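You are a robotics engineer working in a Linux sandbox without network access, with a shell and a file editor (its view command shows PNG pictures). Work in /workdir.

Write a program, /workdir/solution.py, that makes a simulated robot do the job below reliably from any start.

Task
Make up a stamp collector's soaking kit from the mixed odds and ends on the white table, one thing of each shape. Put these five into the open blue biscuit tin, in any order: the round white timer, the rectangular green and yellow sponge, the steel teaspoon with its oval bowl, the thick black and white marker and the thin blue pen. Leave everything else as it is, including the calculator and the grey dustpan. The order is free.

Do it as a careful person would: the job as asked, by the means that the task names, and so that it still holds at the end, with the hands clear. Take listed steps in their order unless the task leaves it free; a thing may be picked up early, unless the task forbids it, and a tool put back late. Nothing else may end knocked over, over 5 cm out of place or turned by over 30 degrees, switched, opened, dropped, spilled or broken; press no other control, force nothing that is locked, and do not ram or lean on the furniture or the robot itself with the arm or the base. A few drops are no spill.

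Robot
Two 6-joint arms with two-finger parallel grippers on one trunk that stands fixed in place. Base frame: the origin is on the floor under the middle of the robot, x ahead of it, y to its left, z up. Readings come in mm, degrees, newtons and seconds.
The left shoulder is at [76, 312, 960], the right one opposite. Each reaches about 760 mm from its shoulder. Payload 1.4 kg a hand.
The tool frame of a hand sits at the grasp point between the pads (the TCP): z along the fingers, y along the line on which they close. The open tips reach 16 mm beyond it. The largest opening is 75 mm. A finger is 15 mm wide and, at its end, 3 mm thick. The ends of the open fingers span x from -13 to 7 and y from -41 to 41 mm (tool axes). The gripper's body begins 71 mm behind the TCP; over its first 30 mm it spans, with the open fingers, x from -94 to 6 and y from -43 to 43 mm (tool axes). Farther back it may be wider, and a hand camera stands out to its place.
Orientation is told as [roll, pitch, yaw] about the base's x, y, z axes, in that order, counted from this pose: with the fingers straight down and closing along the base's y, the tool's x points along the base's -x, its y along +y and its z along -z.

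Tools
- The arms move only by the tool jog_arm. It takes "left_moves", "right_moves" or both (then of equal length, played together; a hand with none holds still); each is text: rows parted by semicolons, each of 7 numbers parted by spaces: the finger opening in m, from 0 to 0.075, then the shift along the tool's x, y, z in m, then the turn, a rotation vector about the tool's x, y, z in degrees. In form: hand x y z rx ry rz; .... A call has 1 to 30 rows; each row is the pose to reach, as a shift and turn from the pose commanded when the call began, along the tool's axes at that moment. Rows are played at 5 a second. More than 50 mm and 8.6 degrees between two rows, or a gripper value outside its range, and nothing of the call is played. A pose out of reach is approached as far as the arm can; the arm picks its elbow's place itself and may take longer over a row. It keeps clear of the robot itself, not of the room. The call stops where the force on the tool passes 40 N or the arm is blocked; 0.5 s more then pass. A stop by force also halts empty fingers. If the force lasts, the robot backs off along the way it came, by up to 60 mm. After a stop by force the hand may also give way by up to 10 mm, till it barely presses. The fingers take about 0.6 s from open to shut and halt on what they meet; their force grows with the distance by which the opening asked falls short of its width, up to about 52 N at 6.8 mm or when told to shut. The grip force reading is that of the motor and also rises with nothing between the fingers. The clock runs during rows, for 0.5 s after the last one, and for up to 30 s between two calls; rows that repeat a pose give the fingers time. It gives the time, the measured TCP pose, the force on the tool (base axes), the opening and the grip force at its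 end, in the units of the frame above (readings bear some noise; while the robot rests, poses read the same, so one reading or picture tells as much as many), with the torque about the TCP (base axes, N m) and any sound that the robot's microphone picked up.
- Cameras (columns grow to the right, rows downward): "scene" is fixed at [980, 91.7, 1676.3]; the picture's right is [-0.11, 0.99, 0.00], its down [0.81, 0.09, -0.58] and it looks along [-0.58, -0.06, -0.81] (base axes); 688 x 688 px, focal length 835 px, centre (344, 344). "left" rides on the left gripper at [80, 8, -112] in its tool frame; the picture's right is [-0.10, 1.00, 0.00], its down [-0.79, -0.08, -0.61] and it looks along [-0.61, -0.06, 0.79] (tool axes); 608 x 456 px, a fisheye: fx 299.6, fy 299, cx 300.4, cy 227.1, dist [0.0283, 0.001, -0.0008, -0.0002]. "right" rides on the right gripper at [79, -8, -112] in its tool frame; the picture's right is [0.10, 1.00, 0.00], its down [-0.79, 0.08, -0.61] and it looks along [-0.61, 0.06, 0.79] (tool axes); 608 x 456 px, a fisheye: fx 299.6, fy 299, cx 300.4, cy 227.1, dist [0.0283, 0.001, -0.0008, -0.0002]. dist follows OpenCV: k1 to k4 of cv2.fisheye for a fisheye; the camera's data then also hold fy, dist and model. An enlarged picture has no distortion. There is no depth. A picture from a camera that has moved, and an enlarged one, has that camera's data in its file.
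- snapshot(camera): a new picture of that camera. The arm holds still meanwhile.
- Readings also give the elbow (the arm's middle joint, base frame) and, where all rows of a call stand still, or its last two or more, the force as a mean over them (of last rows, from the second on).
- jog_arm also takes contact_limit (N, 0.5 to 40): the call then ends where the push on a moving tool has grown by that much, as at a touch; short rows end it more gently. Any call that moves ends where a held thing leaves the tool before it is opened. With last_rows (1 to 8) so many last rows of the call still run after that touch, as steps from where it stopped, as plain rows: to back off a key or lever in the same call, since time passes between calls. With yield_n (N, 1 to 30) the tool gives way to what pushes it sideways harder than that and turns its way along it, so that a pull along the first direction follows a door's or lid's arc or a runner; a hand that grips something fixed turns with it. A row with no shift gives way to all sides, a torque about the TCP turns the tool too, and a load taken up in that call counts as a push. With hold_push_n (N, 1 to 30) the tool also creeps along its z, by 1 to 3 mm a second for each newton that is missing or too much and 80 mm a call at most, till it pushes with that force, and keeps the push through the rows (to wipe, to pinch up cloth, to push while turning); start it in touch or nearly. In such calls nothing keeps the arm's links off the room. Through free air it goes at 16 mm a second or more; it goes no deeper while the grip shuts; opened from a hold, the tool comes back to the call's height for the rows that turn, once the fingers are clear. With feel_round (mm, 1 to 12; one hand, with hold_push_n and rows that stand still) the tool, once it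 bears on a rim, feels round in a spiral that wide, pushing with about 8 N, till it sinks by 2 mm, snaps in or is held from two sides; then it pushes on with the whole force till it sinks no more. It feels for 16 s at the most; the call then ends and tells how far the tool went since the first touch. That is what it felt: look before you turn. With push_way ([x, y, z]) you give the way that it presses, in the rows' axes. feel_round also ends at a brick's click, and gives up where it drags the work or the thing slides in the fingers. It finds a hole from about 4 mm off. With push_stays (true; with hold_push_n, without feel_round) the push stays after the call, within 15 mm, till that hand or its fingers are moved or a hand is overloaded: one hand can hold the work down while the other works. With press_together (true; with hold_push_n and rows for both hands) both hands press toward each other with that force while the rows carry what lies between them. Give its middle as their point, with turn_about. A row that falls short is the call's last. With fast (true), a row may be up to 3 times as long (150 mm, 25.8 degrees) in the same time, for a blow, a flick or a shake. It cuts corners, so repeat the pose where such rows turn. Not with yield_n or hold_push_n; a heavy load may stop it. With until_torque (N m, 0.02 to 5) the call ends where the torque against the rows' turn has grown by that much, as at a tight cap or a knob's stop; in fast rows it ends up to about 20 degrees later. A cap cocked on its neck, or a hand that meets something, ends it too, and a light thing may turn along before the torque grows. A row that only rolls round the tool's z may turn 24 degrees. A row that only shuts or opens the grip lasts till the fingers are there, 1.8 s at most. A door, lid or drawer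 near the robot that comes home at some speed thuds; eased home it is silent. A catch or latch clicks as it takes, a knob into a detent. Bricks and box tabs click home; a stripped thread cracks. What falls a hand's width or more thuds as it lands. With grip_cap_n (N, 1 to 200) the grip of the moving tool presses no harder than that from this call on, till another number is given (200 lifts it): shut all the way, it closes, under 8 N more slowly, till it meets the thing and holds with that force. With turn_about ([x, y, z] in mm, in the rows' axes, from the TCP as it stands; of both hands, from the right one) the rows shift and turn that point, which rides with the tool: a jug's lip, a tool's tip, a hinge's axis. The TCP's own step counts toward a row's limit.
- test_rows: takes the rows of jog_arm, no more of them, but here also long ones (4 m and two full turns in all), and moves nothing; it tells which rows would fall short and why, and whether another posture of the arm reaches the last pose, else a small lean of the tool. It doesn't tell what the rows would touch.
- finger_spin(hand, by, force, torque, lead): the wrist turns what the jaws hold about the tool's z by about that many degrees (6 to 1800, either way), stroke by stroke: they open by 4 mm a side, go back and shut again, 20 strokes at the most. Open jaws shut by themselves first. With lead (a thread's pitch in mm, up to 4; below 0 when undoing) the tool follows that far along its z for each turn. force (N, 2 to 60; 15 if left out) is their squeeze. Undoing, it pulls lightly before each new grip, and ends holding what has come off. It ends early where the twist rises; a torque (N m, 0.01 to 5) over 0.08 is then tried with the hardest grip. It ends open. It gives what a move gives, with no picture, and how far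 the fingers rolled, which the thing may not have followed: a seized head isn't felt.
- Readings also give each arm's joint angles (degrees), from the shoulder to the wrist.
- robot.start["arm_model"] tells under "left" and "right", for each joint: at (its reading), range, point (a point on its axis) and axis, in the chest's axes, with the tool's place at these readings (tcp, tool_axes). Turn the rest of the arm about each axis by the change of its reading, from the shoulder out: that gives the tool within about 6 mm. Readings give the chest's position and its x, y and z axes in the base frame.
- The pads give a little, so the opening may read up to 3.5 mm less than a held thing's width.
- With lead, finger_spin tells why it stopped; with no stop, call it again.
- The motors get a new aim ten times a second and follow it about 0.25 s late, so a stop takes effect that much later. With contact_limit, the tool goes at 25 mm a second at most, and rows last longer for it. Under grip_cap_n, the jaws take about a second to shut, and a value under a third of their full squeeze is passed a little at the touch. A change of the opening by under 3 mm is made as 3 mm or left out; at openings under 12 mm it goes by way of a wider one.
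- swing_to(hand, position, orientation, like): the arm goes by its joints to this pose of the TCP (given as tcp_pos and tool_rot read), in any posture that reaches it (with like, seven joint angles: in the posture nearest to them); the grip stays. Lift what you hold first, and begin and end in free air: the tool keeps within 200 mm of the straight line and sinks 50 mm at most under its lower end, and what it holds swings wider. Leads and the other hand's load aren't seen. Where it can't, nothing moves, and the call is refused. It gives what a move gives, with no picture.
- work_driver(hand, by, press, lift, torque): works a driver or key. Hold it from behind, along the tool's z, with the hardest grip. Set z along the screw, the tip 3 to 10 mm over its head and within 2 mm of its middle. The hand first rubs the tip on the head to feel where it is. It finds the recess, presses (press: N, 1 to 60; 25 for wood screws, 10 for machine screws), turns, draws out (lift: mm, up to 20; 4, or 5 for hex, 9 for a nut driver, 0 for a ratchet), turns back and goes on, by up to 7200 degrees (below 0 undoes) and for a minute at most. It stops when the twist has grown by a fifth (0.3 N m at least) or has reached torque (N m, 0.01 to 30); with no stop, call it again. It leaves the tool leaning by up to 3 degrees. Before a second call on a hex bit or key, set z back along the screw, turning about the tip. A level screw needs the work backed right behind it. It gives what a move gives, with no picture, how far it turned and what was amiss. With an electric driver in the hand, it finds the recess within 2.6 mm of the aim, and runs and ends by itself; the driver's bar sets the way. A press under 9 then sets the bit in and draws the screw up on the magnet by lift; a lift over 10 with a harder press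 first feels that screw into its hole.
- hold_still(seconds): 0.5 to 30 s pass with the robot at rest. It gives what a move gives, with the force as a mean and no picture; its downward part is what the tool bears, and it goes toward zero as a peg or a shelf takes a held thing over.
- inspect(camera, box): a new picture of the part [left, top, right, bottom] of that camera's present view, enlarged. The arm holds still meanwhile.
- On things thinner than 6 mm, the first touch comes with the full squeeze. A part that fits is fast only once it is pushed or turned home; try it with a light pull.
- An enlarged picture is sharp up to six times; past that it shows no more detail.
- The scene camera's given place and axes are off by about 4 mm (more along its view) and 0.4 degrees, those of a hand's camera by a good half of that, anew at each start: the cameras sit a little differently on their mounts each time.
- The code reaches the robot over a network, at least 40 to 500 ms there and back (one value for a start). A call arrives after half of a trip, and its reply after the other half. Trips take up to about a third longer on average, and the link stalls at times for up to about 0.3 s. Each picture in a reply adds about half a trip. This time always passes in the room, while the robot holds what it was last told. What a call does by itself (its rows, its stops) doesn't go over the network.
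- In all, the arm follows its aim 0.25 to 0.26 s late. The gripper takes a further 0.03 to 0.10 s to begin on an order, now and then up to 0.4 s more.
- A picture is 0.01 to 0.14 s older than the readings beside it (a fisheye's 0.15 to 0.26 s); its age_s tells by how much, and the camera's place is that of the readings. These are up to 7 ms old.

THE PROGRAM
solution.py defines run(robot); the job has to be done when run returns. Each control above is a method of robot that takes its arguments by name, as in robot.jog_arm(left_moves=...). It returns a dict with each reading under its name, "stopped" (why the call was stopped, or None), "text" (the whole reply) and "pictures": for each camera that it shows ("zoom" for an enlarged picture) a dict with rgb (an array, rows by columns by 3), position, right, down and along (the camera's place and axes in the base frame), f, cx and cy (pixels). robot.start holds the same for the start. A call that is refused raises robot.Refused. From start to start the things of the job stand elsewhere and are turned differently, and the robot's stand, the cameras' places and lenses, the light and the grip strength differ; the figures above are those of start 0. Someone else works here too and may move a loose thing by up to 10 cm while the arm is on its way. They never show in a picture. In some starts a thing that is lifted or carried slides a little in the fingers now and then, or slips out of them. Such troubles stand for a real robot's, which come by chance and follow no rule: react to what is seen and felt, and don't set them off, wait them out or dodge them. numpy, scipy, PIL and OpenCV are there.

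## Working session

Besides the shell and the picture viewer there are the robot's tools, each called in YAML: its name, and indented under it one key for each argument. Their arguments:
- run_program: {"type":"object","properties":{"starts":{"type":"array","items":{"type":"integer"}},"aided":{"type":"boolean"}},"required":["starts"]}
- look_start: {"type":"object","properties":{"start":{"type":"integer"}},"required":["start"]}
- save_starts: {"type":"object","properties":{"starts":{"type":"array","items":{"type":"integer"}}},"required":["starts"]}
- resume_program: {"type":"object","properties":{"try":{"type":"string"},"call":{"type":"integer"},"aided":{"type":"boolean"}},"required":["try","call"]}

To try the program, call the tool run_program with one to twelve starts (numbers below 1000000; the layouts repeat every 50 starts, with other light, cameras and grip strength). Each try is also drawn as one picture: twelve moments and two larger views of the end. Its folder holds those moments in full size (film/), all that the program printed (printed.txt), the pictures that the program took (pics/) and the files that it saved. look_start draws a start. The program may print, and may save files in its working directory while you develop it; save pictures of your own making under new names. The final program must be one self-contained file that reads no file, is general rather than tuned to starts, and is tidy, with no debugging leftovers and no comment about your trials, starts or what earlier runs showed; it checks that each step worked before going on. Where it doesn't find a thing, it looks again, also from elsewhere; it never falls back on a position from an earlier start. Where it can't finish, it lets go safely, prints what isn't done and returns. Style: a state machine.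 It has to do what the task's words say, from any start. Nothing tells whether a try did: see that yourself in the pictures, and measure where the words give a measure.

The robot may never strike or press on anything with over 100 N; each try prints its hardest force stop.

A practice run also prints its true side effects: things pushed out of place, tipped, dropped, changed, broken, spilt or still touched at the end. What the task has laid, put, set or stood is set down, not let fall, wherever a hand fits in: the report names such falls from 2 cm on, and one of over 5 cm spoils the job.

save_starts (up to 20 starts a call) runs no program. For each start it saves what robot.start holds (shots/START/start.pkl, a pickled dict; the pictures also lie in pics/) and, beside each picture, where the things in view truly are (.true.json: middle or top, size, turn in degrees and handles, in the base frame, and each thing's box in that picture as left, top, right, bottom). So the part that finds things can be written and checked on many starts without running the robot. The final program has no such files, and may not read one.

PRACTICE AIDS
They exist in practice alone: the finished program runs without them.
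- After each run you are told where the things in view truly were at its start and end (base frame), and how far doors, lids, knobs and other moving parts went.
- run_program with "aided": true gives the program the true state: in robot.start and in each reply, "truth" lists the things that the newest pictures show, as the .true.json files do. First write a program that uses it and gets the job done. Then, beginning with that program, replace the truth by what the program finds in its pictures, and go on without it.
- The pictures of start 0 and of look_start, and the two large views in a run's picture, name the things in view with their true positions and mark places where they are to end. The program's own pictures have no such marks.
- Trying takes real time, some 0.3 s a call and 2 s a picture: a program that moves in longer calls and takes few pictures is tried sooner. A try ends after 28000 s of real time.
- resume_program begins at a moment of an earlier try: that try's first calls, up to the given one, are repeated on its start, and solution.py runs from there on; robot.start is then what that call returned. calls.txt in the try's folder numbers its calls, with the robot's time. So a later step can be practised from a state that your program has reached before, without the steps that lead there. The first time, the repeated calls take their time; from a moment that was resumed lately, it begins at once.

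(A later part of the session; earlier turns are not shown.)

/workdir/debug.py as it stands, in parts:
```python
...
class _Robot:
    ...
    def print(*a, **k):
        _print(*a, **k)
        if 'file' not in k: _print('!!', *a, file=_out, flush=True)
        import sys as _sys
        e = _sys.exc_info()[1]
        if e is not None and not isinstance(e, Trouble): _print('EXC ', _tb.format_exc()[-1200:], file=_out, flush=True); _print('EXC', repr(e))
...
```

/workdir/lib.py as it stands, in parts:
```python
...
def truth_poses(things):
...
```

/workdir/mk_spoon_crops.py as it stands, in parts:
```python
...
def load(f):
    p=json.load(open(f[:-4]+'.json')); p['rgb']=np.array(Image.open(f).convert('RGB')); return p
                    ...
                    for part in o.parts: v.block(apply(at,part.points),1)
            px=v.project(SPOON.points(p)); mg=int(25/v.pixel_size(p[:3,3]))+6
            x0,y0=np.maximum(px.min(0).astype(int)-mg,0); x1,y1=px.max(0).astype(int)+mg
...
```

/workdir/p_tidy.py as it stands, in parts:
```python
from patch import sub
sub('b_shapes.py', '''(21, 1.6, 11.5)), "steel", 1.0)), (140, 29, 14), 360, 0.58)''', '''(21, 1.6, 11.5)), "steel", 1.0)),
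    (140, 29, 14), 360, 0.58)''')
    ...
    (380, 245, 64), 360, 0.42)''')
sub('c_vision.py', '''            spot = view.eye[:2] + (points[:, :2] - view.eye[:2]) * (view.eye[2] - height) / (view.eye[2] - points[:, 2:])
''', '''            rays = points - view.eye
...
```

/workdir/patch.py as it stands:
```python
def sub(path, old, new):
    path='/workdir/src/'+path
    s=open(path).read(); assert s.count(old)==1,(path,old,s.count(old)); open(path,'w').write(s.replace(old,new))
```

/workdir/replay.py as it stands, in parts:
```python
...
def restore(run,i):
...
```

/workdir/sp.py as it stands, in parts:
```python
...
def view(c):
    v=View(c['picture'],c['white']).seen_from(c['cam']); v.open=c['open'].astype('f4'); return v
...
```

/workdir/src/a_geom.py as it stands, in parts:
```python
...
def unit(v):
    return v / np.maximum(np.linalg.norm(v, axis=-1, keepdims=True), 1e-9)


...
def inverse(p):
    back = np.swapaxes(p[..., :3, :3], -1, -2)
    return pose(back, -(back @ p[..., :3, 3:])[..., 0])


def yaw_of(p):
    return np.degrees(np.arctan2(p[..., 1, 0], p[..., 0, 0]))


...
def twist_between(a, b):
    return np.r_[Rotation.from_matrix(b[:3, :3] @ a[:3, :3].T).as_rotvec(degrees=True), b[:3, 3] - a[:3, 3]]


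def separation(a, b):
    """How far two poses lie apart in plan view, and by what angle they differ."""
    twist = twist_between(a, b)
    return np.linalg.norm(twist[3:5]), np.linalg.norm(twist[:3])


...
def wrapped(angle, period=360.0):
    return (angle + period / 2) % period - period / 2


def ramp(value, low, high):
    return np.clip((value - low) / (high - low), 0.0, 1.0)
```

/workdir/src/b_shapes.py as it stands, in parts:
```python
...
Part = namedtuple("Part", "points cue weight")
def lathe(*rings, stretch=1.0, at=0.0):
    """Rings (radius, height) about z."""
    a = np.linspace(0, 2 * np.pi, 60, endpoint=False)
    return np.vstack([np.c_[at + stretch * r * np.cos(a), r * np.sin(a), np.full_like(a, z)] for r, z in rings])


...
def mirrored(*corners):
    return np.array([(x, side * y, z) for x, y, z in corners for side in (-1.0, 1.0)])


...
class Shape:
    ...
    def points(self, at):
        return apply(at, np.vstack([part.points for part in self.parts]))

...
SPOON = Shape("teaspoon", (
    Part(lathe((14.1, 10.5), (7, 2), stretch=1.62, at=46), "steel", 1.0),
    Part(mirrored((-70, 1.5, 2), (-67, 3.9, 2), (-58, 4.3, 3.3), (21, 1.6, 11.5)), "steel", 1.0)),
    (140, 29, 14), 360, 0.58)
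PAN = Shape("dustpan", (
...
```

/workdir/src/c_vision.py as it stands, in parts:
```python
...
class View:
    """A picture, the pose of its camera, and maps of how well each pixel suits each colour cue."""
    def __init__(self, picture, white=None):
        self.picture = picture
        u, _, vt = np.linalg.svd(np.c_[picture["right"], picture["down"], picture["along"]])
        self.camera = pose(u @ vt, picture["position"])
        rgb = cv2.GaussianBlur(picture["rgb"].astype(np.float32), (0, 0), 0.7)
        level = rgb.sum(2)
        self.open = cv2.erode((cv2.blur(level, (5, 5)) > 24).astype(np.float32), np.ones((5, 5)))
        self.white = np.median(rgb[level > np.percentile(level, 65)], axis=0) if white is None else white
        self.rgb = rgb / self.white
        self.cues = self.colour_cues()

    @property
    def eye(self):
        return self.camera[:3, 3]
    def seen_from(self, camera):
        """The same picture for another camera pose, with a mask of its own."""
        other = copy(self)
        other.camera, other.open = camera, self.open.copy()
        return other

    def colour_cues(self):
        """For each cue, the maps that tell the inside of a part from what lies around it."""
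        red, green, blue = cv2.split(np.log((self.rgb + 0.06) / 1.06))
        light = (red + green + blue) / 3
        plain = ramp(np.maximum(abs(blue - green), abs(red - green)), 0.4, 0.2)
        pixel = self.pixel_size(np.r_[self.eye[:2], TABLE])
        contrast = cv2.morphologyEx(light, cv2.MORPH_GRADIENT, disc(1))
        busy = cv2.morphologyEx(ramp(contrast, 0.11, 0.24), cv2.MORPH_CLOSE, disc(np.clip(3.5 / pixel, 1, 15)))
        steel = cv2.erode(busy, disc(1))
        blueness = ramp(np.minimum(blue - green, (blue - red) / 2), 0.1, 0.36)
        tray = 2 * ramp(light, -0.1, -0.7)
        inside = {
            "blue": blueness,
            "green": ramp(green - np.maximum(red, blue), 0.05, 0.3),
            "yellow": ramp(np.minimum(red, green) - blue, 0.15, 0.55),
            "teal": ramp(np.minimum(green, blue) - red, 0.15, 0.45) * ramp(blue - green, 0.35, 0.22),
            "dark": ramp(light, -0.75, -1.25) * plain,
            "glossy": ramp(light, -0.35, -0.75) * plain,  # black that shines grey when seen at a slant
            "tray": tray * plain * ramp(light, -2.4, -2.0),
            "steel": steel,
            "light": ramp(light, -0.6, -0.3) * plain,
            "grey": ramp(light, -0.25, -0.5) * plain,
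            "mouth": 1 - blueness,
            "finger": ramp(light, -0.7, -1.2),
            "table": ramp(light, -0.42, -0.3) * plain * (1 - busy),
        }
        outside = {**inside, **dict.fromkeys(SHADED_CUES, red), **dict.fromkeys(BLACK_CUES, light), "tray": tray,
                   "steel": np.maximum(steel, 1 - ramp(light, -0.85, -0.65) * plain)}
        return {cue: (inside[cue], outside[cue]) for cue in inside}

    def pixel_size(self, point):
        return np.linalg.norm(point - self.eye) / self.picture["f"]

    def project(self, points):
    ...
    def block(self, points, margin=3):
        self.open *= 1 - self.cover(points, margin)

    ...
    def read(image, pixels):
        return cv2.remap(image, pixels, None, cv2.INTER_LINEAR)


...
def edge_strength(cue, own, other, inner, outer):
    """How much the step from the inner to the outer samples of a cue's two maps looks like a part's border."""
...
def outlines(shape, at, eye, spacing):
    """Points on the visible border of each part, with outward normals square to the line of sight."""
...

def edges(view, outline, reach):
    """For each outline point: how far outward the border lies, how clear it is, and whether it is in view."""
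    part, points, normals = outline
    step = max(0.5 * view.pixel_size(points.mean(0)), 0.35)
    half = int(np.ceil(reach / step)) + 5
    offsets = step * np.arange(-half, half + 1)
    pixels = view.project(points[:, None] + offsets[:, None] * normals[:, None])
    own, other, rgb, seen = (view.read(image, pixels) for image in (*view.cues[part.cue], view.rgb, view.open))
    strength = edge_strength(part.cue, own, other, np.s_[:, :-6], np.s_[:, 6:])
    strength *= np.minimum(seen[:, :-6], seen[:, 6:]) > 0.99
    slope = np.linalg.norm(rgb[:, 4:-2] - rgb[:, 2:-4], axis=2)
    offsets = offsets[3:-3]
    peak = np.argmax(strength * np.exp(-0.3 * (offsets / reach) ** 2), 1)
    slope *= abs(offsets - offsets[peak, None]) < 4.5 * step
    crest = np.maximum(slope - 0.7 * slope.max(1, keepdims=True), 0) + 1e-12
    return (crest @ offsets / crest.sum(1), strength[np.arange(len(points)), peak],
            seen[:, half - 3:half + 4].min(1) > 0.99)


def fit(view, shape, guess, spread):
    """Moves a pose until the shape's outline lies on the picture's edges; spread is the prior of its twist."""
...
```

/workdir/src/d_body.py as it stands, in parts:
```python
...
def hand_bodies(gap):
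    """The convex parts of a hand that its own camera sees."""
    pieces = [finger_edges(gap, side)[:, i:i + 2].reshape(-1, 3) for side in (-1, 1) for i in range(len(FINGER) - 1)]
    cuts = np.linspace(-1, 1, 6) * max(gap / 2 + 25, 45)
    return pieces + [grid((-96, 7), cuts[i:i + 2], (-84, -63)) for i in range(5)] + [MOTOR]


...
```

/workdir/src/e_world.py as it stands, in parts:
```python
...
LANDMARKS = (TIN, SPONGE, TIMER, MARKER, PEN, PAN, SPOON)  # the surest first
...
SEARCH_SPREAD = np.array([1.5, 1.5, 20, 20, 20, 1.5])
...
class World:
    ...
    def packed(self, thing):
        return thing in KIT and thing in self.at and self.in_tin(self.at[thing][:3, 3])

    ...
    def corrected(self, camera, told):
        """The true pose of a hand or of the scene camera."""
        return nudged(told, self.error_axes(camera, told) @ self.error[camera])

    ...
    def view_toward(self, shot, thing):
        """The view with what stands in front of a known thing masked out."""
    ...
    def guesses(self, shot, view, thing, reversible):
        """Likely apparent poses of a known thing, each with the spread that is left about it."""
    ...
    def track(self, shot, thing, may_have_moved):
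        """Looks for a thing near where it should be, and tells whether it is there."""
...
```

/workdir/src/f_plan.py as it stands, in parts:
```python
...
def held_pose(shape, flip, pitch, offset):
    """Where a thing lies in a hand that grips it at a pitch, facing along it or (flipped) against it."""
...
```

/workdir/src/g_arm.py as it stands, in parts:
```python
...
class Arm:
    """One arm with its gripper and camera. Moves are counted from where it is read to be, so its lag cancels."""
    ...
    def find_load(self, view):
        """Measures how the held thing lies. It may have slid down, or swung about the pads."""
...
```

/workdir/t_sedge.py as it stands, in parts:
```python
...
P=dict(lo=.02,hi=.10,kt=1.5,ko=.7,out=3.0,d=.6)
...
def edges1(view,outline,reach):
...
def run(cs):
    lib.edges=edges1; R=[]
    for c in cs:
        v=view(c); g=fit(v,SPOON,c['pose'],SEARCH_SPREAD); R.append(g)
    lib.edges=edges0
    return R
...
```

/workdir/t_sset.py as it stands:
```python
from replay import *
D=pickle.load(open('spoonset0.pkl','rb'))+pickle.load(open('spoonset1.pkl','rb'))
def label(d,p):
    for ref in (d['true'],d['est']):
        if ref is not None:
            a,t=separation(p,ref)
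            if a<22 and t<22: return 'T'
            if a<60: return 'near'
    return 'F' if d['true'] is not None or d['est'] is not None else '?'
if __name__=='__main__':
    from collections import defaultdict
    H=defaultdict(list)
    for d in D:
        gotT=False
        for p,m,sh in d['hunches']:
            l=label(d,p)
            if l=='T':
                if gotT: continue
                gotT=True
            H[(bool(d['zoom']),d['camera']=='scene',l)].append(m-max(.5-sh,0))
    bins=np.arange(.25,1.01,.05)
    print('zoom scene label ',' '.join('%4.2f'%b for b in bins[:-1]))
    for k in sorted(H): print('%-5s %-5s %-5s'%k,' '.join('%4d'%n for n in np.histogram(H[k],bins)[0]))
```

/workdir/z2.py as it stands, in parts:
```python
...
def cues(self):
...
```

View /workdir/pics/m.png

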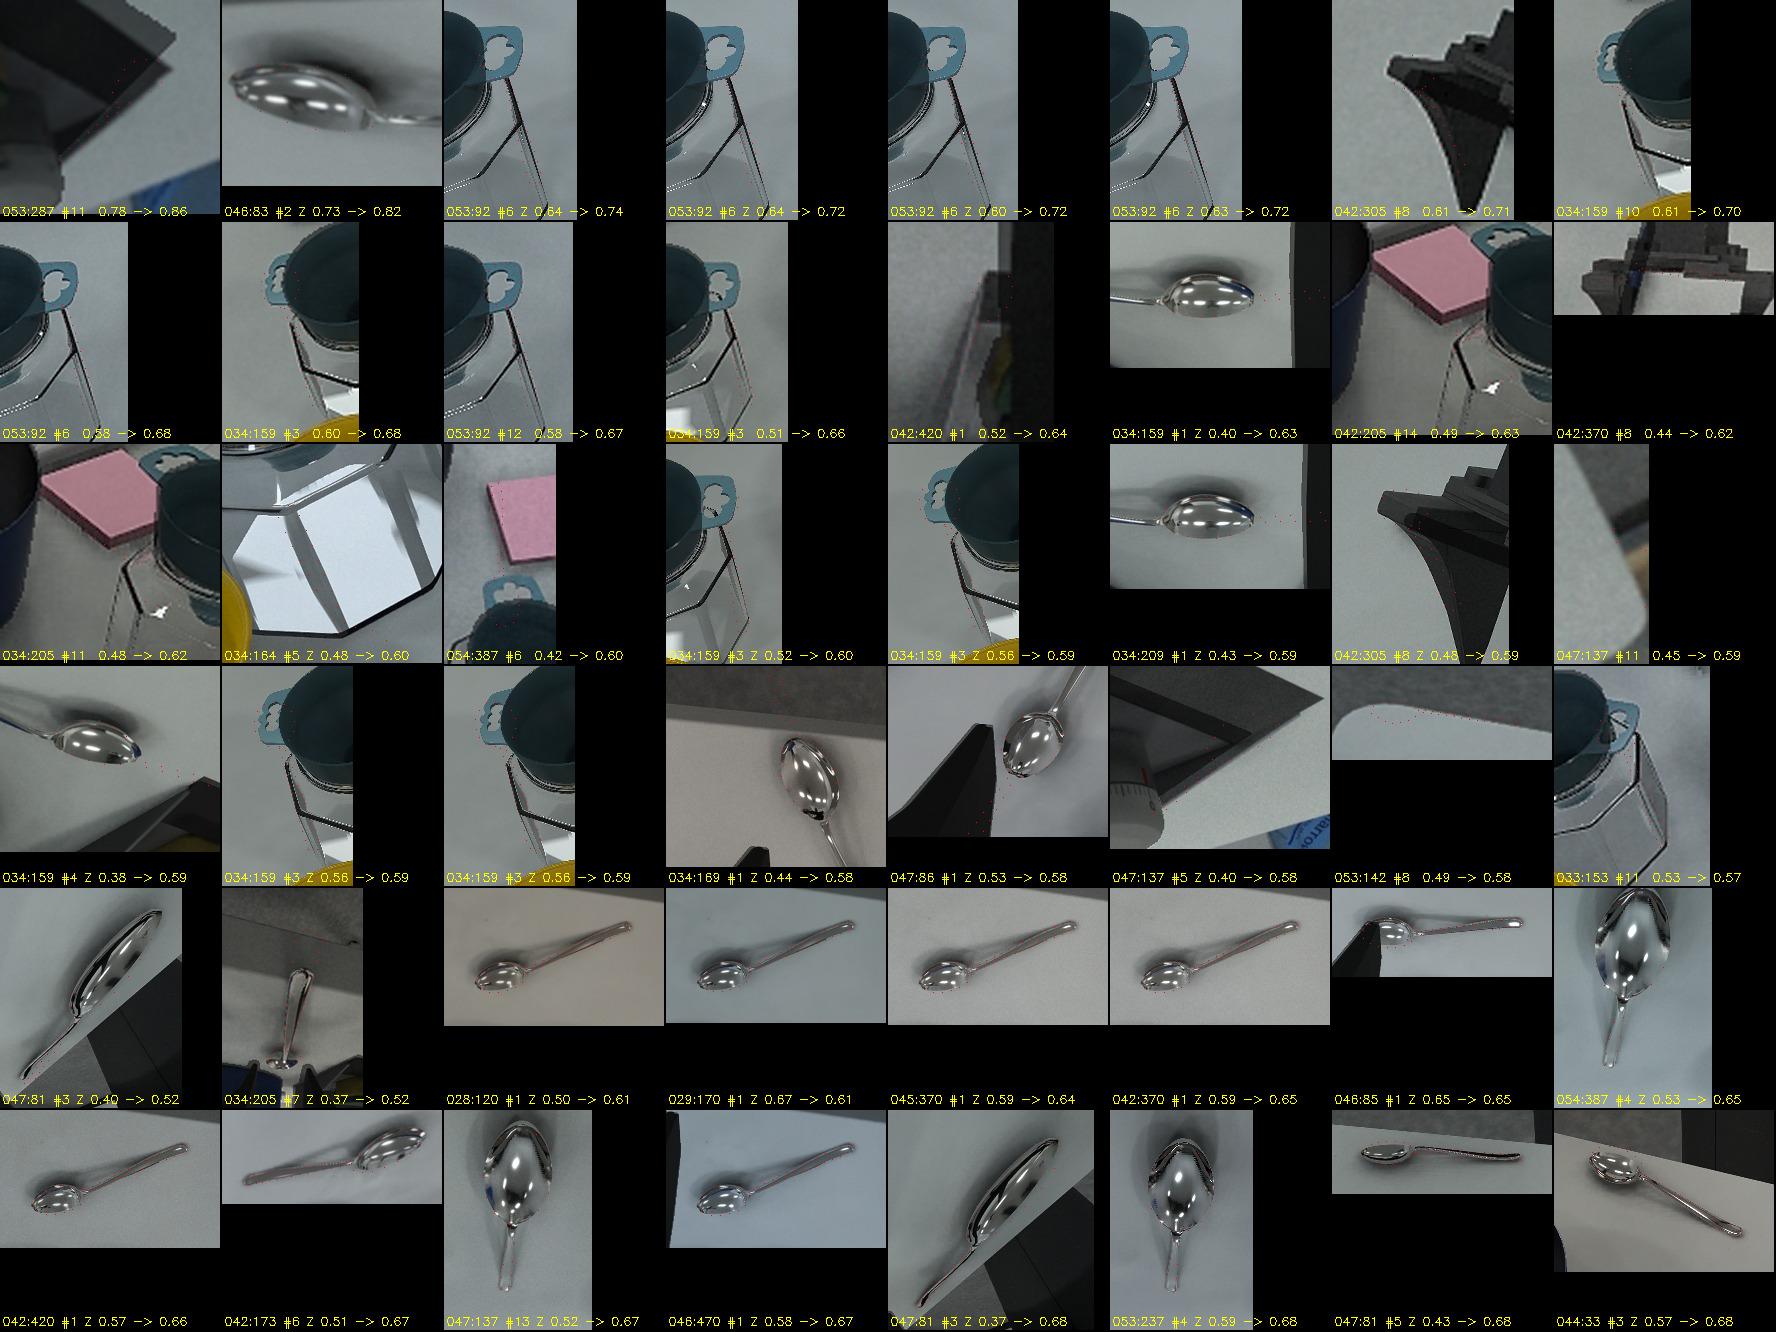

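```bash
cd /workdir && sed -i 's/^            px=v.project(SPOON.points(p));/                if FUNNEL in w.at: v.block(apply(w.at[FUNNEL],lathe((48,0),(64,141))),1)\n            if v.shows(SPOON.parts[0].points,p)<=.3 and l!="T": continue\n            px=v.project(SPOON.points(p));/' mk_spoon_crops.py && python3 mk_spoon_crops.py && cat > t_sedge3.py <<'E'
from t_sedge import *
def elev(c):
    r=c['cam'][:3,3]-c['pose'][:3,3]; return np.degrees(np.arcsin(r[2]/np.linalg.norm(r)))
cs=[c for c in cs if elev(c)>24 or (c['label']=='T' and elev(c)>15)]
cs=[c for n,c in enumerate(cs) if c['zoom'] or c['label']=='T' and n%2 or c['label']=='F' and c['match']>.43]
def rep(tag):
    R=run(cs); new=np.array([g.match-max(.5-g.shown,0) for g in R]); o=''
    for z in (False,True):
        T=new[[c['zoom']==z and c['label']=='T' for c in cs]]; F=new[[c['zoom']==z and c['label']=='F' for c in cs]]
        o+=' | T5%% %.2f T50 %.2f F50 %.2f F95%% %.2f gap %.3f d %.2f'%(np.percentile(T,5),np.median(T),np.median(F),np.percentile(F,95),np.percentile(T,5)-np.percentile(F,95),(T.mean()-F.mean())/np.sqrt(T.var()+F.var()))
    print('%-18s'%tag,o,flush=True)
P0=dict(P)
for a in sys.argv[1:]:
    P.update(P0)
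    for kv in a.split(','):
        if '=' in kv: k,x=kv.split('='); P[k]=float(x)
    rep(a)
E
export OMP_NUM_THREADS=1 OPENBLAS_NUM_THREADS=1
python3 t_sedge3.py base lo=0,hi=.06 lo=.04,hi=.16 kt=1 kt=2.5 kt=4 > a.log & python3 t_sedge3.py ko=0 ko=.4 ko=1.0 ko=1.5 out=1.5 out=6 > b.log; wait; cat a.log b.log
```

```text
1192
base                | T5% 0.58 T50 0.75 F50 0.42 F95% 0.60 gap -0.017 d 1.53 | T5% 0.66 T50 0.82 F50 0.45 F95% 0.59 gap 0.077 d 1.90
lo=0,hi=.06         | T5% 0.67 T50 0.81 F50 0.48 F95% 0.67 gap 0.005 d 1.56 | T5% 0.74 T50 0.86 F50 0.50 F95% 0.67 gap 0.073 d 1.79
lo=.04,hi=.16       | T5% 0.46 T50 0.67 F50 0.37 F95% 0.55 gap -0.097 d 1.39 | T5% 0.58 T50 0.74 F50 0.41 F95% 0.56 gap 0.016 d 1.86
kt=1                | T5% 0.61 T50 0.80 F50 0.47 F95% 0.68 gap -0.065 d 1.43 | T5% 0.70 T50 0.83 F50 0.48 F95% 0.63 gap 0.072 d 1.83
kt=2.5              | T5% 0.49 T50 0.68 F50 0.36 F95% 0.55 gap -0.060 d 1.65 | T5% 0.62 T50 0.78 F50 0.43 F95% 0.57 gap 0.048 d 1.90
kt=4                | T5% 0.41 T50 0.60 F50 0.30 F95% 0.52 gap -0.110 d 1.56 | T5% 0.56 T50 0.73 F50 0.39 F95% 0.54 gap 0.020 d 1.80
ko=0                | T5% 0.63 T50 0.79 F50 0.47 F95% 0.63 gap -0.005 d 1.53 | T5% 0.78 T50 0.90 F50 0.49 F95% 0.67 gap 0.109 d 1.96
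ko=.4               | T5% 0.61 T50 0.77 F50 0.43 F95% 0.61 gap -0.009 d 1.56 | T5% 0.72 T50 0.86 F50 0.48 F95% 0.61 gap 0.111 d 1.94
ko=1.0              | T5% 0.55 T50 0.73 F50 0.42 F95% 0.57 gap -0.019 d 1.43 | T5% 0.64 T50 0.76 F50 0.42 F95% 0.58 gap 0.058 d 1.83
ko=1.5              | T5% 0.46 T50 0.67 F50 0.39 F95% 0.56 gap -0.106 d 1.28 | T5% 0.57 T50 0.69 F50 0.39 F95% 0.53 gap 0.034 d 1.83
out=1.5             | T5% 0.60 T50 0.76 F50 0.42 F95% 0.59 gap 0.003 d 1.55 | T5% 0.68 T50 0.83 F50 0.45 F95% 0.60 gap 0.076 d 1.90
out=6               | T5% 0.58 T50 0.75 F50 0.41 F95% 0.59 gap -0.013 d 1.47 | T5% 0.65 T50 0.81 F50 0.45 F95% 0.59 gap 0.061 d 1.86
```

```bash
cd /workdir && cat > t_smodel.py <<'E'
from t_sedge import *
import t_sedge
P.update(ko=.4,lo=0.01,hi=.09)
lib.edges=edges1
T=[c for c in C if c['label']=='T' and c['zoom'] and c['shown']>.85 and c['match']>.45]
T=[c for n,c in enumerate(T) if n%2==int(sys.argv[1])]
V=[view(c) for c in T]; print(len(T))
G=[fit(v,SPOON,c['pose'],SEARCH_SPREAD).pose for v,c in zip(V,T)]
def parts(q):
    bowl=lathe((q['r'],q['zr']),(q['r2'],q['zb']),stretch=q['s'],at=46)
    egg=1-q['egg']/100*(bowl[:,0]-46)/23
    bowl[:,1]*=egg; bowl[:,2]+=q['tilt']*(bowl[:,0]-46)/23*(bowl[:,2]>q['zb']+.01)
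    return [bowl,mirrored((q['x0'],1.5,q['z0']),(q['x0']+3,q['w1'],q['z0']),(q['x2'],q['w2'],q['z2']),(q['x3'],q['w3'],q['z3']),(q['x3'],q['w3'],q['z3']-q['th']))]
def shape(q): return replace(SPOON,parts=tuple(Part(p,'steel',1.0) for p in parts(q)))
def score(q,keep=False):
    s=shape(q); tot=[]
    for n,(v,g) in enumerate(zip(V,G)):
        r=fit(v,s,g,SEARCH_SPREAD); e=[]
        for o in outlines(s,r.pose,v.eye,3.0):
            gap,st,seen=edges1(v,o,2.5); e.append((ramp(st,.2,.55)*np.exp(-(gap/.7)**2))[seen].mean() if seen.any() else .5)
        tot.append((np.mean(e),r.match))
    return np.mean(tot,0)
q=dict(r=14.1,zr=10.5,r2=7,zb=2,s=1.62,egg=0,tilt=0,x0=-70,z0=2,w1=3.9,x2=-58,w2=4.3,z2=3.3,x3=21,w3=1.6,z3=11.5,th=0)
step=dict(r=.4,zr=1.5,r2=2,zb=1.5,s=.04,egg=5,tilt=1.5,x0=1.5,z0=1,w1=.4,x2=8,w2=.4,z2=1,x3=3,w3=.4,z3=1,th=1)
best=score(q); print('start',best.round(3).tolist(),flush=True)
for rnd in range(3):
    for k in q:
        for sg in (1,-1):
            moved=False
            while True:
                r=dict(q); r[k]+=sg*step[k]/(1+rnd/2); s=score(r)
                if s[0]>best[0]+.0007: q,best,moved=r,s,True
                else: break
            if moved: break
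    print(best.round(3).tolist(),{k:round(v,2) for k,v in q.items()},flush=True)
E
export OMP_NUM_THREADS=1 OPENBLAS_NUM_THREADS=1
python3 t_smodel.py 0 > a.log & python3 t_smodel.py 1 > b.log; wait; cat a.log b.log
```

```text
77
start [0.547, 0.868]
[0.602, 0.881] {'r': 13.7, 'zr': 9.0, 'r2': 9.0, 'zb': 2, 's': 1.62, 'egg': 5.0, 'tilt': 0, 'x0': -70, 'z0': 2, 'w1': 3.9, 'x2': -58, 'w2': 3.9, 'z2': 2.3, 'x3': 6.0, 'w3': 1.6, 'z3': 12.5, 'th': 0}
[0.621, 0.874] {'r': 14.23, 'zr': 9.0, 'r2': 9.0, 'zb': 2, 's': 1.62, 'egg': 8.33, 'tilt': 0, 'x0': -70, 'z0': 2, 'w1': 3.9, 'x2': -58, 'w2': 3.9, 'z2': 2.3, 'x3': 6.0, 'w3': 1.6, 'z3': 12.5, 'th': 0}
[0.622, 0.874] {'r': 14.23, 'zr': 9.0, 'r2': 9.0, 'zb': 2, 's': 1.62, 'egg': 8.33, 'tilt': 0, 'x0': -70, 'z0': 2, 'w1': 3.9, 'x2': -58, 'w2': 3.9, 'z2': 2.3, 'x3': 6.0, 'w3': 1.6, 'z3': 12.5, 'th': 0.5}
76
start [0.555, 0.879]
[0.617, 0.89] {'r': 14.1, 'zr': 7.5, 'r2': 7, 'zb': 0.5, 's': 1.66, 'egg': 10.0, 'tilt': 0, 'x0': -68.5, 'z0': 2, 'w1': 4.3, 'x2': -42.0, 'w2': 4.3, 'z2': 3.3, 'x3': 6.0, 'w3': 1.6, 'z3': 11.5, 'th': -1.0}
[0.622, 0.89] {'r': 14.1, 'zr': 7.5, 'r2': 8.33, 'zb': 0.5, 's': 1.63, 'egg': 10.0, 'tilt': 0, 'x0': -67.5, 'z0': 2, 'w1': 4.3, 'x2': -42.0, 'w2': 4.3, 'z2': 3.3, 'x3': 6.0, 'w3': 1.6, 'z3': 11.5, 'th': -1.0}
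[0.634, 0.892] {'r': 14.1, 'zr': 8.25, 'r2': 8.33, 'zb': 0.5, 's': 1.63, 'egg': 7.5, 'tilt': 0, 'x0': -67.5, 'z0': 2, 'w1': 4.3, 'x2': -42.0, 'w2': 4.3, 'z2': 3.3, 'x3': 4.5, 'w3': 1.6, 'z3': 11.5, 'th': -1.0}
```

```bash
cd /workdir && cat patch.py && python3 - <<'E'
from patch import sub
sub('c_vision.py','''        self.rgb = rgb / self.white
        self.cues = self.colour_cues()
''','''        self.rgb = rgb / self.white
        tones = np.log((self.rgb + 0.06) / 1.06)
        self.light = tones.mean(2)
        self.cues = self.colour_cues(*cv2.split(tones), self.light)
''')
sub('c_vision.py','''    def colour_cues(self):
        """For each cue, the maps that tell the inside of a part from what lies around it."""
        red, green, blue = cv2.split(np.log((self.rgb + 0.06) / 1.06))
        light = (red + green + blue) / 3
''','''    def colour_cues(self, red, green, blue, light):
        """For each cue, the maps that tell the inside of a part from what lies around it."""
''')
sub('c_vision.py','''def edges(view, outline, reach):
''','''def sharpness(view, spots, normals, span):
    """How clearly the light changes across rows of spots, and not along the border that they cross."""
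    along = np.cross(normals, unit(spots[:, 0] - view.eye))
    across, lengthwise = (abs(view.read(view.light, view.project(spots + span * way[:, None]))
                              - view.read(view.light, view.project(spots - span * way[:, None])))
                          for way in (normals, along))
    return ramp(across - 1.5 * lengthwise, 0.01, 0.09)


def edges(view, outline, reach):
''')
sub('c_vision.py','''    pixels = view.project(points[:, None] + offsets[:, None] * normals[:, None])
    own, other, rgb, seen = (view.read(image, pixels) for image in (*view.cues[part.cue], view.rgb, view.open))
    strength = edge_strength(part.cue, own, other, np.s_[:, :-6], np.s_[:, 6:])
''','''    spots = points[:, None] + offsets[:, None] * normals[:, None]
    pixels = view.project(spots)
    own, other, rgb, seen = (view.read(image, pixels) for image in (*view.cues[part.cue], view.rgb, view.open))
    if part.cue == "steel":  # it mirrors what is around it, and has no colour of its own
        strength = sharpness(view, spots[:, 3:-3], normals, 2 * step)
    else:
        strength = edge_strength(part.cue, own, other, np.s_[:, :-6], np.s_[:, 6:])
''')
sub('b_shapes.py','''    Part(lathe((14.1, 10.5), (7, 2), stretch=1.62, at=46), "steel", 1.0),
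    Part(mirrored((-70, 1.5, 2), (-67, 3.9, 2), (-58, 4.3, 3.3), (21, 1.6, 11.5)), "steel", 1.0)),
''','''    Part(lathe((14.1, 9), (8.5, 1.5), stretch=1.62, at=46), "steel", 1.0),
    Part(mirrored((-69, 1.5, 2), (-66, 4, 2), (-52, 4.2, 3), (6, 1.6, 12), (21, 1.6, 10.5)), "steel", 1.0)),
''')
E
cat > t_strack.py <<'E'
# tracks the teaspoon in logged shots with a given source folder
import sys,glob,pickle
src=sys.argv[1]
import lib
if src!='src':
    for f in sorted(glob.glob(f'/workdir/{src}/[a-z]_*.py')): exec(compile(open(f).read(),f,'exec'),lib.__dict__)
    lib.NAMES={'biscuit tin':lib.TIN,'kitchen timer':lib.TIMER,'sponge':lib.SPONGE,'marker pen':lib.MARKER,'pen':lib.PEN,'teaspoon':lib.SPOON}
from replay import *
out={}
runs=[r.split('/')[1] for r in sorted(glob.glob('runs/*/shots.pkl')) if int(r.split('/')[1][:3])>=42]
for run in runs:
    shots=pickle.load(open(f'runs/{run}/shots.pkl','rb'))
    intin=0
    for i,s in enumerate(shots[:-1]):
        held=s['load']=='teaspoon'
        if not(held or 'teaspoon' in s['at']): continue
        if not held and 'biscuit tin' in s['at'] and np.linalg.norm((s['at']['teaspoon']-s['at']['biscuit tin'])[:2,3])<95:
            if 'teaspoon' not in s['inside']: continue
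            intin+=1
            if intin>3: continue
        elif not held and 'teaspoon' not in s['wanted']: continue
        w,shot,_=restore(shots,i)
        tr=s['truth'].get('teaspoon'); true=truth_poses([tr])[SPOON] if tr else None
        if held:
            v=shot.view.seen_from(shot.view.camera); v.open=View(s['picture']).open
            for b in hand_bodies(s['gap']): v.block(b)
            a=Arm.__new__(Arm); a.load=SPOON; h0=a.held=held_pose(SPOON,0,0,0)*0+s['held']
            F=[]; f0=lib.fit
            lib.fit=lambda *x:(F.append(f0(*x)),F[-1])[1]
            a.find_load(v); lib.fit=f0
            out[run,i]=dict(kind='held',match=F[0].match,shown=F[0].shown,best=max(F,key=lambda s:s.merit).match,moved=twist_between(h0,a.held),pose=a.held,true=true,tool=w.corrected(shot.camera,shot.told))
            continue
        for t in LANDMARKS[:-1]:
            if t in w.at: w.track(shot,t,False)
        v=w.view_toward(shot,SPOON); at=w.at[SPOON]
        g=max((fit(v,SPOON,*x) for x in w.guesses(shot,v,SPOON,True)),key=lambda s:s.merit)
        out[run,i]=dict(kind='tin' if w.packed(SPOON) else 'table',match=g.match,shown=g.shown,pose=g.pose,before=at,true=true,camera=s['camera'],gap=s['gap'],eye=v.eye)
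pickle.dump(out,open(f'strack_{src}.pkl','wb')); print(len(out))
E
export OMP_NUM_THREADS=1 OPENBLAS_NUM_THREADS=1
time (python3 t_strack.py src > a.log 2>&1 & python3 t_strack.py src_bak_055 > b.log 2>&1; wait); cat a.log b.log
```

```text
def sub(path, old, new):
    path='/workdir/src/'+path
    s=open(path).read(); assert s.count(old)==1,(path,old,s.count(old)); open(path,'w').write(s.replace(old,new))
429
429
real	1m50.258s
user	3m17.919s
sys	0m3.350s
```

```bash
cd /workdir && cat > t_strack_rep.py <<'E'
from lib import *
A=pickle.load(open('strack_src_bak_055.pkl','rb')); B=pickle.load(open('strack_src.pkl','rb'))
bins=np.arange(0,1.01,.05); print(' '*22,' '.join('%4.2f'%b for b in bins[:-1]))
def there(d): return d['true'] is None or separation(d['before'],d['true'])[0]<25
groups={'table':lambda d:d['kind']=='table' and there(d) and d['gap'] and d['gap']>60,'aim':lambda d:d['kind']=='table' and there(d) and d['gap'] and d['gap']<60,'moved':lambda d:d['kind']=='table' and not there(d),'tin':lambda d:d['kind']=='tin','held':lambda d:d['kind']=='held'}
for name,f in groups.items():
    ks=[k for k in A if f(A[k])]
    for tag,S in (('old',A),('new',B)):
        print('%-6s %s shown %.2f  '%(name,tag,np.median([S[k]['shown'] for k in ks])),' '.join('%4d'%n for n in np.histogram([S[k]['match']-max(.5-S[k]['shown'],0) for k in ks],bins)[0]))
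for name in ('table','aim','tin'):
    ks=[k for k in A if groups[name](A[k])]
    d=np.array([np.r_[(inverse(A[k]['pose'])@B[k]['pose'])[:3,3],wrapped(yaw_of(A[k]['pose'])-yaw_of(B[k]['pose']))] for k in ks])
    print(name,'new-old median',np.median(d,0),'90%',np.percentile(abs(d),90,axis=0),'max',abs(d).max(0))
    for tag,S in (('old',A),('new',B)):
        e=np.array([np.r_[(inverse(S[k]['true'])@S[k]['pose'])[:3,3],wrapped(yaw_of(S[k]['pose'])-yaw_of(S[k]['true']))] for k in ks if S[k]['true'] is not None])
        print('   ',tag,'vs truth: median',np.median(e,0),'50%',np.percentile(abs(e),50,axis=0),'90%',np.percentile(abs(e),90,axis=0), len(e))
ks=[k for k in A if A[k]['kind']=='held']
for tag,S in (('old',A),('new',B)):
    m=np.array([S[k]['moved'] for k in ks]); print(tag,'held moved 50%',np.percentile(abs(m),50,axis=0),'90%',np.percentile(abs(m),90,axis=0),'max',abs(m).max(0))
for k in A:
    if A[k]['kind']=='table' and (B[k]['match']<.55 or separation(A[k]['pose'],B[k]['pose'])[0]>6): print(k,'old %.2f new %.2f shown %.2f'%(A[k]['match'],B[k]['match'],B[k]['shown']),'apart %.0f %.0f'%separation(A[k]['pose'],B[k]['pose']),'new vs true',None if B[k]['true'] is None else '%.0f %.0f'%separation(B[k]['true'],B[k]['pose']),'prior vs true',None if B[k]['true'] is None else '%.0f %.0f'%separation(B[k]['true'],B[k]['before']),B[k]['gap'])
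E
python3 t_strack_rep.py
```

```text
                       0.00 0.05 0.10 0.15 0.20 0.25 0.30 0.35 0.40 0.45 0.50 0.55 0.60 0.65 0.70 0.75 0.80 0.85 0.90 0.95
table  old shown 0.94      0    0    0    0    0    0    2    1    5    3    2    4    3   10   16   12    7    8    3    0
table  new shown 0.98      0    0    0    0    0    0    0    0    0    0    0    0    2    9   12   19   21   11    2    0
aim    old shown 1.00      0    0    0    0    0    1    1    3    4    8    7    3    7   12    5    8    4    1    1    0
aim    new shown 1.00      0    0    0    0    0    0    0    0    0    0    0    2    4   13   10   11   11    7    6    1
moved  old shown 1.00      4    0    0    0    0    0    0    0    0    1    0    0    0    0    0    0    0    0    0    0
moved  new shown 1.00      3    1    0    0    0    0    0    0    1    0    0    0    0    0    0    0    0    0    0    0
tin    old shown 0.64      1    3    3    8   10   11    6    8   12    7    9   13   11   18    7   10    6    9    5    0
tin    new shown 0.66      0    0    0    0    0    1    1    0    0    0    1    2    3    6    9   16   20   31   47   24
held   old shown 0.50      5    4    9    4    7    5    6    6    2    3    8    2    2    3    6   14    8    7   11    1
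held   new shown 0.51      0    0    0    0    0    0    0    0    0    0    3    3    2    9    6   13   21   21   30   13
table new-old median [-0.  -0.   0.7 -0. ] 90% [5.4 0.7 4.  0.8] max [20.7  3.3 17.7  2.8]
    old vs truth: median [-1.1 -1.5 -3.1 -0. ] 50% [3.2 2.8 3.1 0.5] 90% [8.8 7.1 5.2 1.4] 76
    new vs truth: median [-1.3 -1.5 -2.7  0.2] 50% [4.2 2.6 2.7 0.4] 90% [11.2  7.2  9.2  1.5] 76
aim new-old median [-0.1 -0.1 -0.2 -0.1] 90% [4.4 0.8 3.3 0.6] max [13.2  1.4  7.9  1.6]
    old vs truth: median [ 0.6  0.1 -2.1  0.2] 50% [2.7 2.7 2.1 0.5] 90% [9.  6.3 3.7 1.3] 65
    new vs truth: median [ 0.4 -0.4 -1.8  0.2] 50% [3.4 2.9 1.8 0.5] 90% [10.3  6.4  5.   1.5] 65
tin new-old median [-0.3 -0.1  0.1 -0. ] 90% [7.8 1.4 3.2 1.6] max [35.  48.5 10.  17.4]
    old vs truth: median [ 1.1  0.6  1.4 -0.1] 50% [3.  2.8 1.7 0.7] 90% [9.8 7.3 4.5 2.4] 162
    new vs truth: median [ 1.6  0.5  1.5 -0.2] 50% [3.1 3.  1.8 0.7] 90% [9.6 6.9 4.5 2.4] 162
old held moved 50% [0. 0. 0. 0. 0. 0.] 90% [0.2 1.2 0.3 0.5 0.2 0.5] max [0.5 4.5 0.5 2.9 0.5 0.9]
new held moved 50% [0.1 1.  0.2 0.2 0.2 0.4] 90% [0.3 2.9 0.6 0.6 0.4 0.7] max [0.4 7.4 1.4 1.5 0.9 1.2]
('042_start205', 8) old 0.47 new 0.44 shown 0.77 apart 6 9 new vs true 356 160 prior vs true 439 158 75.0
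('042_start205', 10) old 0.50 new 0.85 shown 1.00 apart 7 1 new vs true 3 2 prior vs true 3 1 34.4
('042_start214', 3) old 0.79 new 0.74 shown 0.93 apart 7 8 new vs true 5 6 prior vs true 3 2 75.0
('042_start305', 3) old 0.63 new 0.75 shown 0.96 apart 6 3 new vs true 2 2 prior vs true 2 0 75.0
('042_start370', 3) old 0.62 new 0.72 shown 1.00 apart 15 1 new vs true 22 1 prior vs true 2 1 75.0
('046_start166', 3) old 0.00 new 0.08 shown 1.00 apart 5 1 new vs true 59 1 prior vs true 64 0 75.0
('047_start217', 3) old 0.00 new 0.03 shown 1.00 apart 8 1 new vs true 72 2 prior vs true 70 1 74.9
('047_start80', 5) old 0.55 new 0.84 shown 1.00 apart 14 3 new vs true 32 13 prior vs true 14 2 33.4
('047_start81', 3) old 0.00 new 0.03 shown 1.00 apart 1 0 new vs true 88 8 prior vs true 87 8 74.9
('047_start86', 3) old 0.00 new 0.01 shown 1.00 apart 2 0 new vs true 81 2 prior vs true 80 2 75.0
('053_start195', 4) old 0.67 new 0.68 shown 1.00 apart 21 10 new vs true 20 4 prior vs true 10 1 75.0
('053_start92', 8) old 0.52 new 0.65 shown 1.00 apart 12 2 new vs true 19 3 prior vs true 6 1 34.0
('054_start445', 3) old 0.72 new 0.73 shown 0.94 apart 14 1 new vs true 19 1 prior vs true 10 2 75.0
```

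```bash
cd /workdir && cat > t_sblend.py <<'E'
from t_sedge import *
import os
def elev(c):
    r=c['cam'][:3,3]-c['pose'][:3,3]; return np.degrees(np.arcsin(r[2]/np.linalg.norm(r)))
cs=[c for c in cs if elev(c)>24 or (c['label']=='T' and elev(c)>15)]
cs=[c for n,c in enumerate(cs) if c['zoom'] or c['label']=='T' and n%2 or c['label']=='F' and c['match']>.43]
if not os.path.exists('strack_views.pkl'):
    A=pickle.load(open('strack_src_bak_055.pkl','rb')); out=[]; cur=None
    for (run_,i),d in A.items():
        if d['kind']!='table' or d['true'] is None or separation(d['before'],d['true'])[0]>25: continue
        if cur!=run_: shots=pickle.load(open(f'runs/{run_}/shots.pkl','rb')); cur=run_
        w,shot,_=restore(shots,i)
        for t in LANDMARKS[:-1]:
            if t in w.at: w.track(shot,t,False)
        v=w.view_toward(shot,SPOON); gs=list(w.guesses(shot,v,SPOON,True))
        out.append(dict(picture=v.picture,white=v.white,cam=v.camera,open=v.open>.5,guesses=gs,true=d['true'],k=(run_,i)))
    pickle.dump(out,open('strack_views.pkl','wb'))
TV=pickle.load(open('strack_views.pkl','rb'))
MODE=[None]
def edges2(view, outline, reach):
    part, points, normals = outline
    step = max(0.5 * view.pixel_size(points.mean(0)), 0.35)
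    half = int(np.ceil(reach / step)) + 5
    offsets = step * np.arange(-half, half + 1)
    spots = points[:, None] + offsets[:, None] * normals[:, None]
    pixels = view.project(spots)
    own, other, rgb, seen = (view.read(image, pixels) for image in (*view.cues[part.cue], view.rgb, view.open))
    old = edge_strength(part.cue, own, other, np.s_[:, :-6], np.s_[:, 6:])
    sharp = sharpness(view, spots[:, 3:-3], normals, 2 * step)
    offsets = offsets[3:-3]
    strength=eval(MODE[0])
    strength *= np.minimum(seen[:, :-6], seen[:, 6:]) > 0.99
    slope = np.linalg.norm(rgb[:, 4:-2] - rgb[:, 2:-4], axis=2)
    peak = np.argmax(strength * np.exp(-0.3 * (offsets / reach) ** 2), 1)
    slope *= abs(offsets - offsets[peak, None]) < 4.5 * step
    crest = np.maximum(slope - 0.7 * slope.max(1, keepdims=True), 0) + 1e-12
    return (crest @ offsets / crest.sum(1), strength[np.arange(len(points)), peak], seen[:, half - 3:half + 4].min(1) > 0.99)
lib.edges=edges2
for m in sys.argv[1:]:
    MODE[0]=compile(m,'m','eval')
    new=np.array([(lambda g:g.match-max(.5-g.shown,0))(fit(view(c),SPOON,c['pose'],SEARCH_SPREAD)) for c in cs]); o=''
    for z in (False,True):
        T=new[[c['zoom']==z and c['label']=='T' for c in cs]]; F=new[[c['zoom']==z and c['label']=='F' for c in cs]]
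        o+=' | T5 %.2f T50 %.2f F50 %.2f F95 %.2f gap %.3f'%(np.percentile(T,5),np.median(T),np.median(F),np.percentile(F,95),np.percentile(T,5)-np.percentile(F,95))
    E=[];M=[]
    for c in TV:
        v=view(c); g=max((fit(v,SPOON,*x) for x in c['guesses']),key=lambda s:s.merit); M.append(g.match)
        E.append(np.r_[(inverse(c['true'])@g.pose)[:3,3],wrapped(yaw_of(g.pose)-yaw_of(c['true']))])
    E=np.array(E)
    print('%-42s'%m,o,'| track min %.2f 5%% %.2f rms'%(min(M),np.percentile(M,5)),np.sqrt((E**2).mean(0)),'z med %.1f'%np.median(E[:,2]),flush=True)
E
export OMP_NUM_THREADS=1 OPENBLAS_NUM_THREADS=1
python3 t_sblend.py old > a.log; python3 t_sblend.py sharp "(old+sharp)/2" "0.5*old+0.6*sharp" "sharp*(.5+.5*old)" >> a.log & python3 t_sblend.py "sharp*(1-.6*other[:,6:])" "np.maximum(old,.6*sharp)" "sharp*(.4+.6*old)" "0.3*old+0.5*sharp" > b.log; wait; cat a.log b.log
```

```text
old                                         | T5 0.42 T50 0.71 F50 0.44 F95 0.63 gap -0.204 | T5 0.49 T50 0.68 F50 0.41 F95 0.52 gap -0.026 | track min 0.27 5% 0.40 rms [5.2 4.5 3.  0.8] z med -1.6
sharp                                       | T5 0.59 T50 0.77 F50 0.42 F95 0.61 gap -0.010 | T5 0.73 T50 0.87 F50 0.49 F95 0.69 gap 0.040 | track min 0.59 5% 0.65 rms [7.  4.6 4.6 0.9] z med -2.1
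(old+sharp)/2                               | T5 0.58 T50 0.79 F50 0.43 F95 0.69 gap -0.110 | T5 0.62 T50 0.80 F50 0.47 F95 0.60 gap 0.024 | track min 0.44 5% 0.60 rms [5.2 4.5 3.  0.8] z med -1.6
0.5*old+0.6*sharp                           | T5 0.61 T50 0.80 F50 0.44 F95 0.71 gap -0.109 | T5 0.66 T50 0.82 F50 0.47 F95 0.63 gap 0.024 | track min 0.52 5% 0.64 rms [5.3 4.5 3.  0.8] z med -1.6
sharp*(.5+.5*old)                           | T5 0.53 T50 0.73 F50 0.40 F95 0.56 gap -0.038 | T5 0.60 T50 0.79 F50 0.45 F95 0.59 gap 0.014 | track min 0.35 5% 0.56 rms [5.2 4.6 3.  0.8] z med -1.5
sharp*(1-.6*other[:,6:])                    | T5 0.51 T50 0.73 F50 0.39 F95 0.56 gap -0.050 | T5 0.60 T50 0.75 F50 0.44 F95 0.58 gap 0.015 | track min 0.44 5% 0.52 rms [5.4 4.5 3.  0.9] z med -0.7
np.maximum(old,.6*sharp)                    | T5 0.64 T50 0.81 F50 0.47 F95 0.73 gap -0.093 | T5 0.73 T50 0.83 F50 0.50 F95 0.65 gap 0.080 | track min 0.43 5% 0.68 rms [5.5 4.6 3.1 0.8] z med -1.7
sharp*(.4+.6*old)                           | T5 0.48 T50 0.71 F50 0.39 F95 0.51 gap -0.028 | T5 0.54 T50 0.75 F50 0.43 F95 0.54 gap 0.000 | track min 0.34 5% 0.50 rms [5.  4.5 3.  0.9] z med -1.4
0.3*old+0.5*sharp                           | T5 0.55 T50 0.75 F50 0.41 F95 0.56 gap -0.006 | T5 0.67 T50 0.80 F50 0.46 F95 0.59 gap 0.081 | track min 0.44 5% 0.58 rms [5.1 4.5 3.  0.8] z med -1.5
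```

```bash
cd /workdir && export OMP_NUM_THREADS=1 OPENBLAS_NUM_THREADS=1
python3 t_sblend.py "0.25*old+0.55*sharp" "0.2*old+0.6*sharp" > a.log & python3 t_sblend.py "0.15*old+0.6*sharp" "0.2*old+0.5*sharp" > b.log; wait; cat a.log b.log
```

```text
0.25*old+0.55*sharp                         | T5 0.56 T50 0.76 F50 0.41 F95 0.57 gap -0.013 | T5 0.71 T50 0.82 F50 0.46 F95 0.63 gap 0.086 | track min 0.53 5% 0.60 rms [5.4 4.6 3.1 0.9] z med -1.6
0.2*old+0.6*sharp                           | T5 0.58 T50 0.76 F50 0.41 F95 0.58 gap 0.003 | T5 0.71 T50 0.83 F50 0.47 F95 0.63 gap 0.075 | track min 0.50 5% 0.59 rms [5.7 4.6 3.2 0.9] z med -1.6
0.15*old+0.6*sharp                          | T5 0.58 T50 0.76 F50 0.41 F95 0.58 gap -0.008 | T5 0.73 T50 0.84 F50 0.46 F95 0.63 gap 0.102 | track min 0.53 5% 0.60 rms [5.5 4.6 3.1 0.9] z med -1.7
0.2*old+0.5*sharp                           | T5 0.56 T50 0.74 F50 0.40 F95 0.56 gap -0.001 | T5 0.69 T50 0.81 F50 0.46 F95 0.59 gap 0.100 | track min 0.41 5% 0.56 rms [5.4 4.5 3.  0.8] z med -1.6
```

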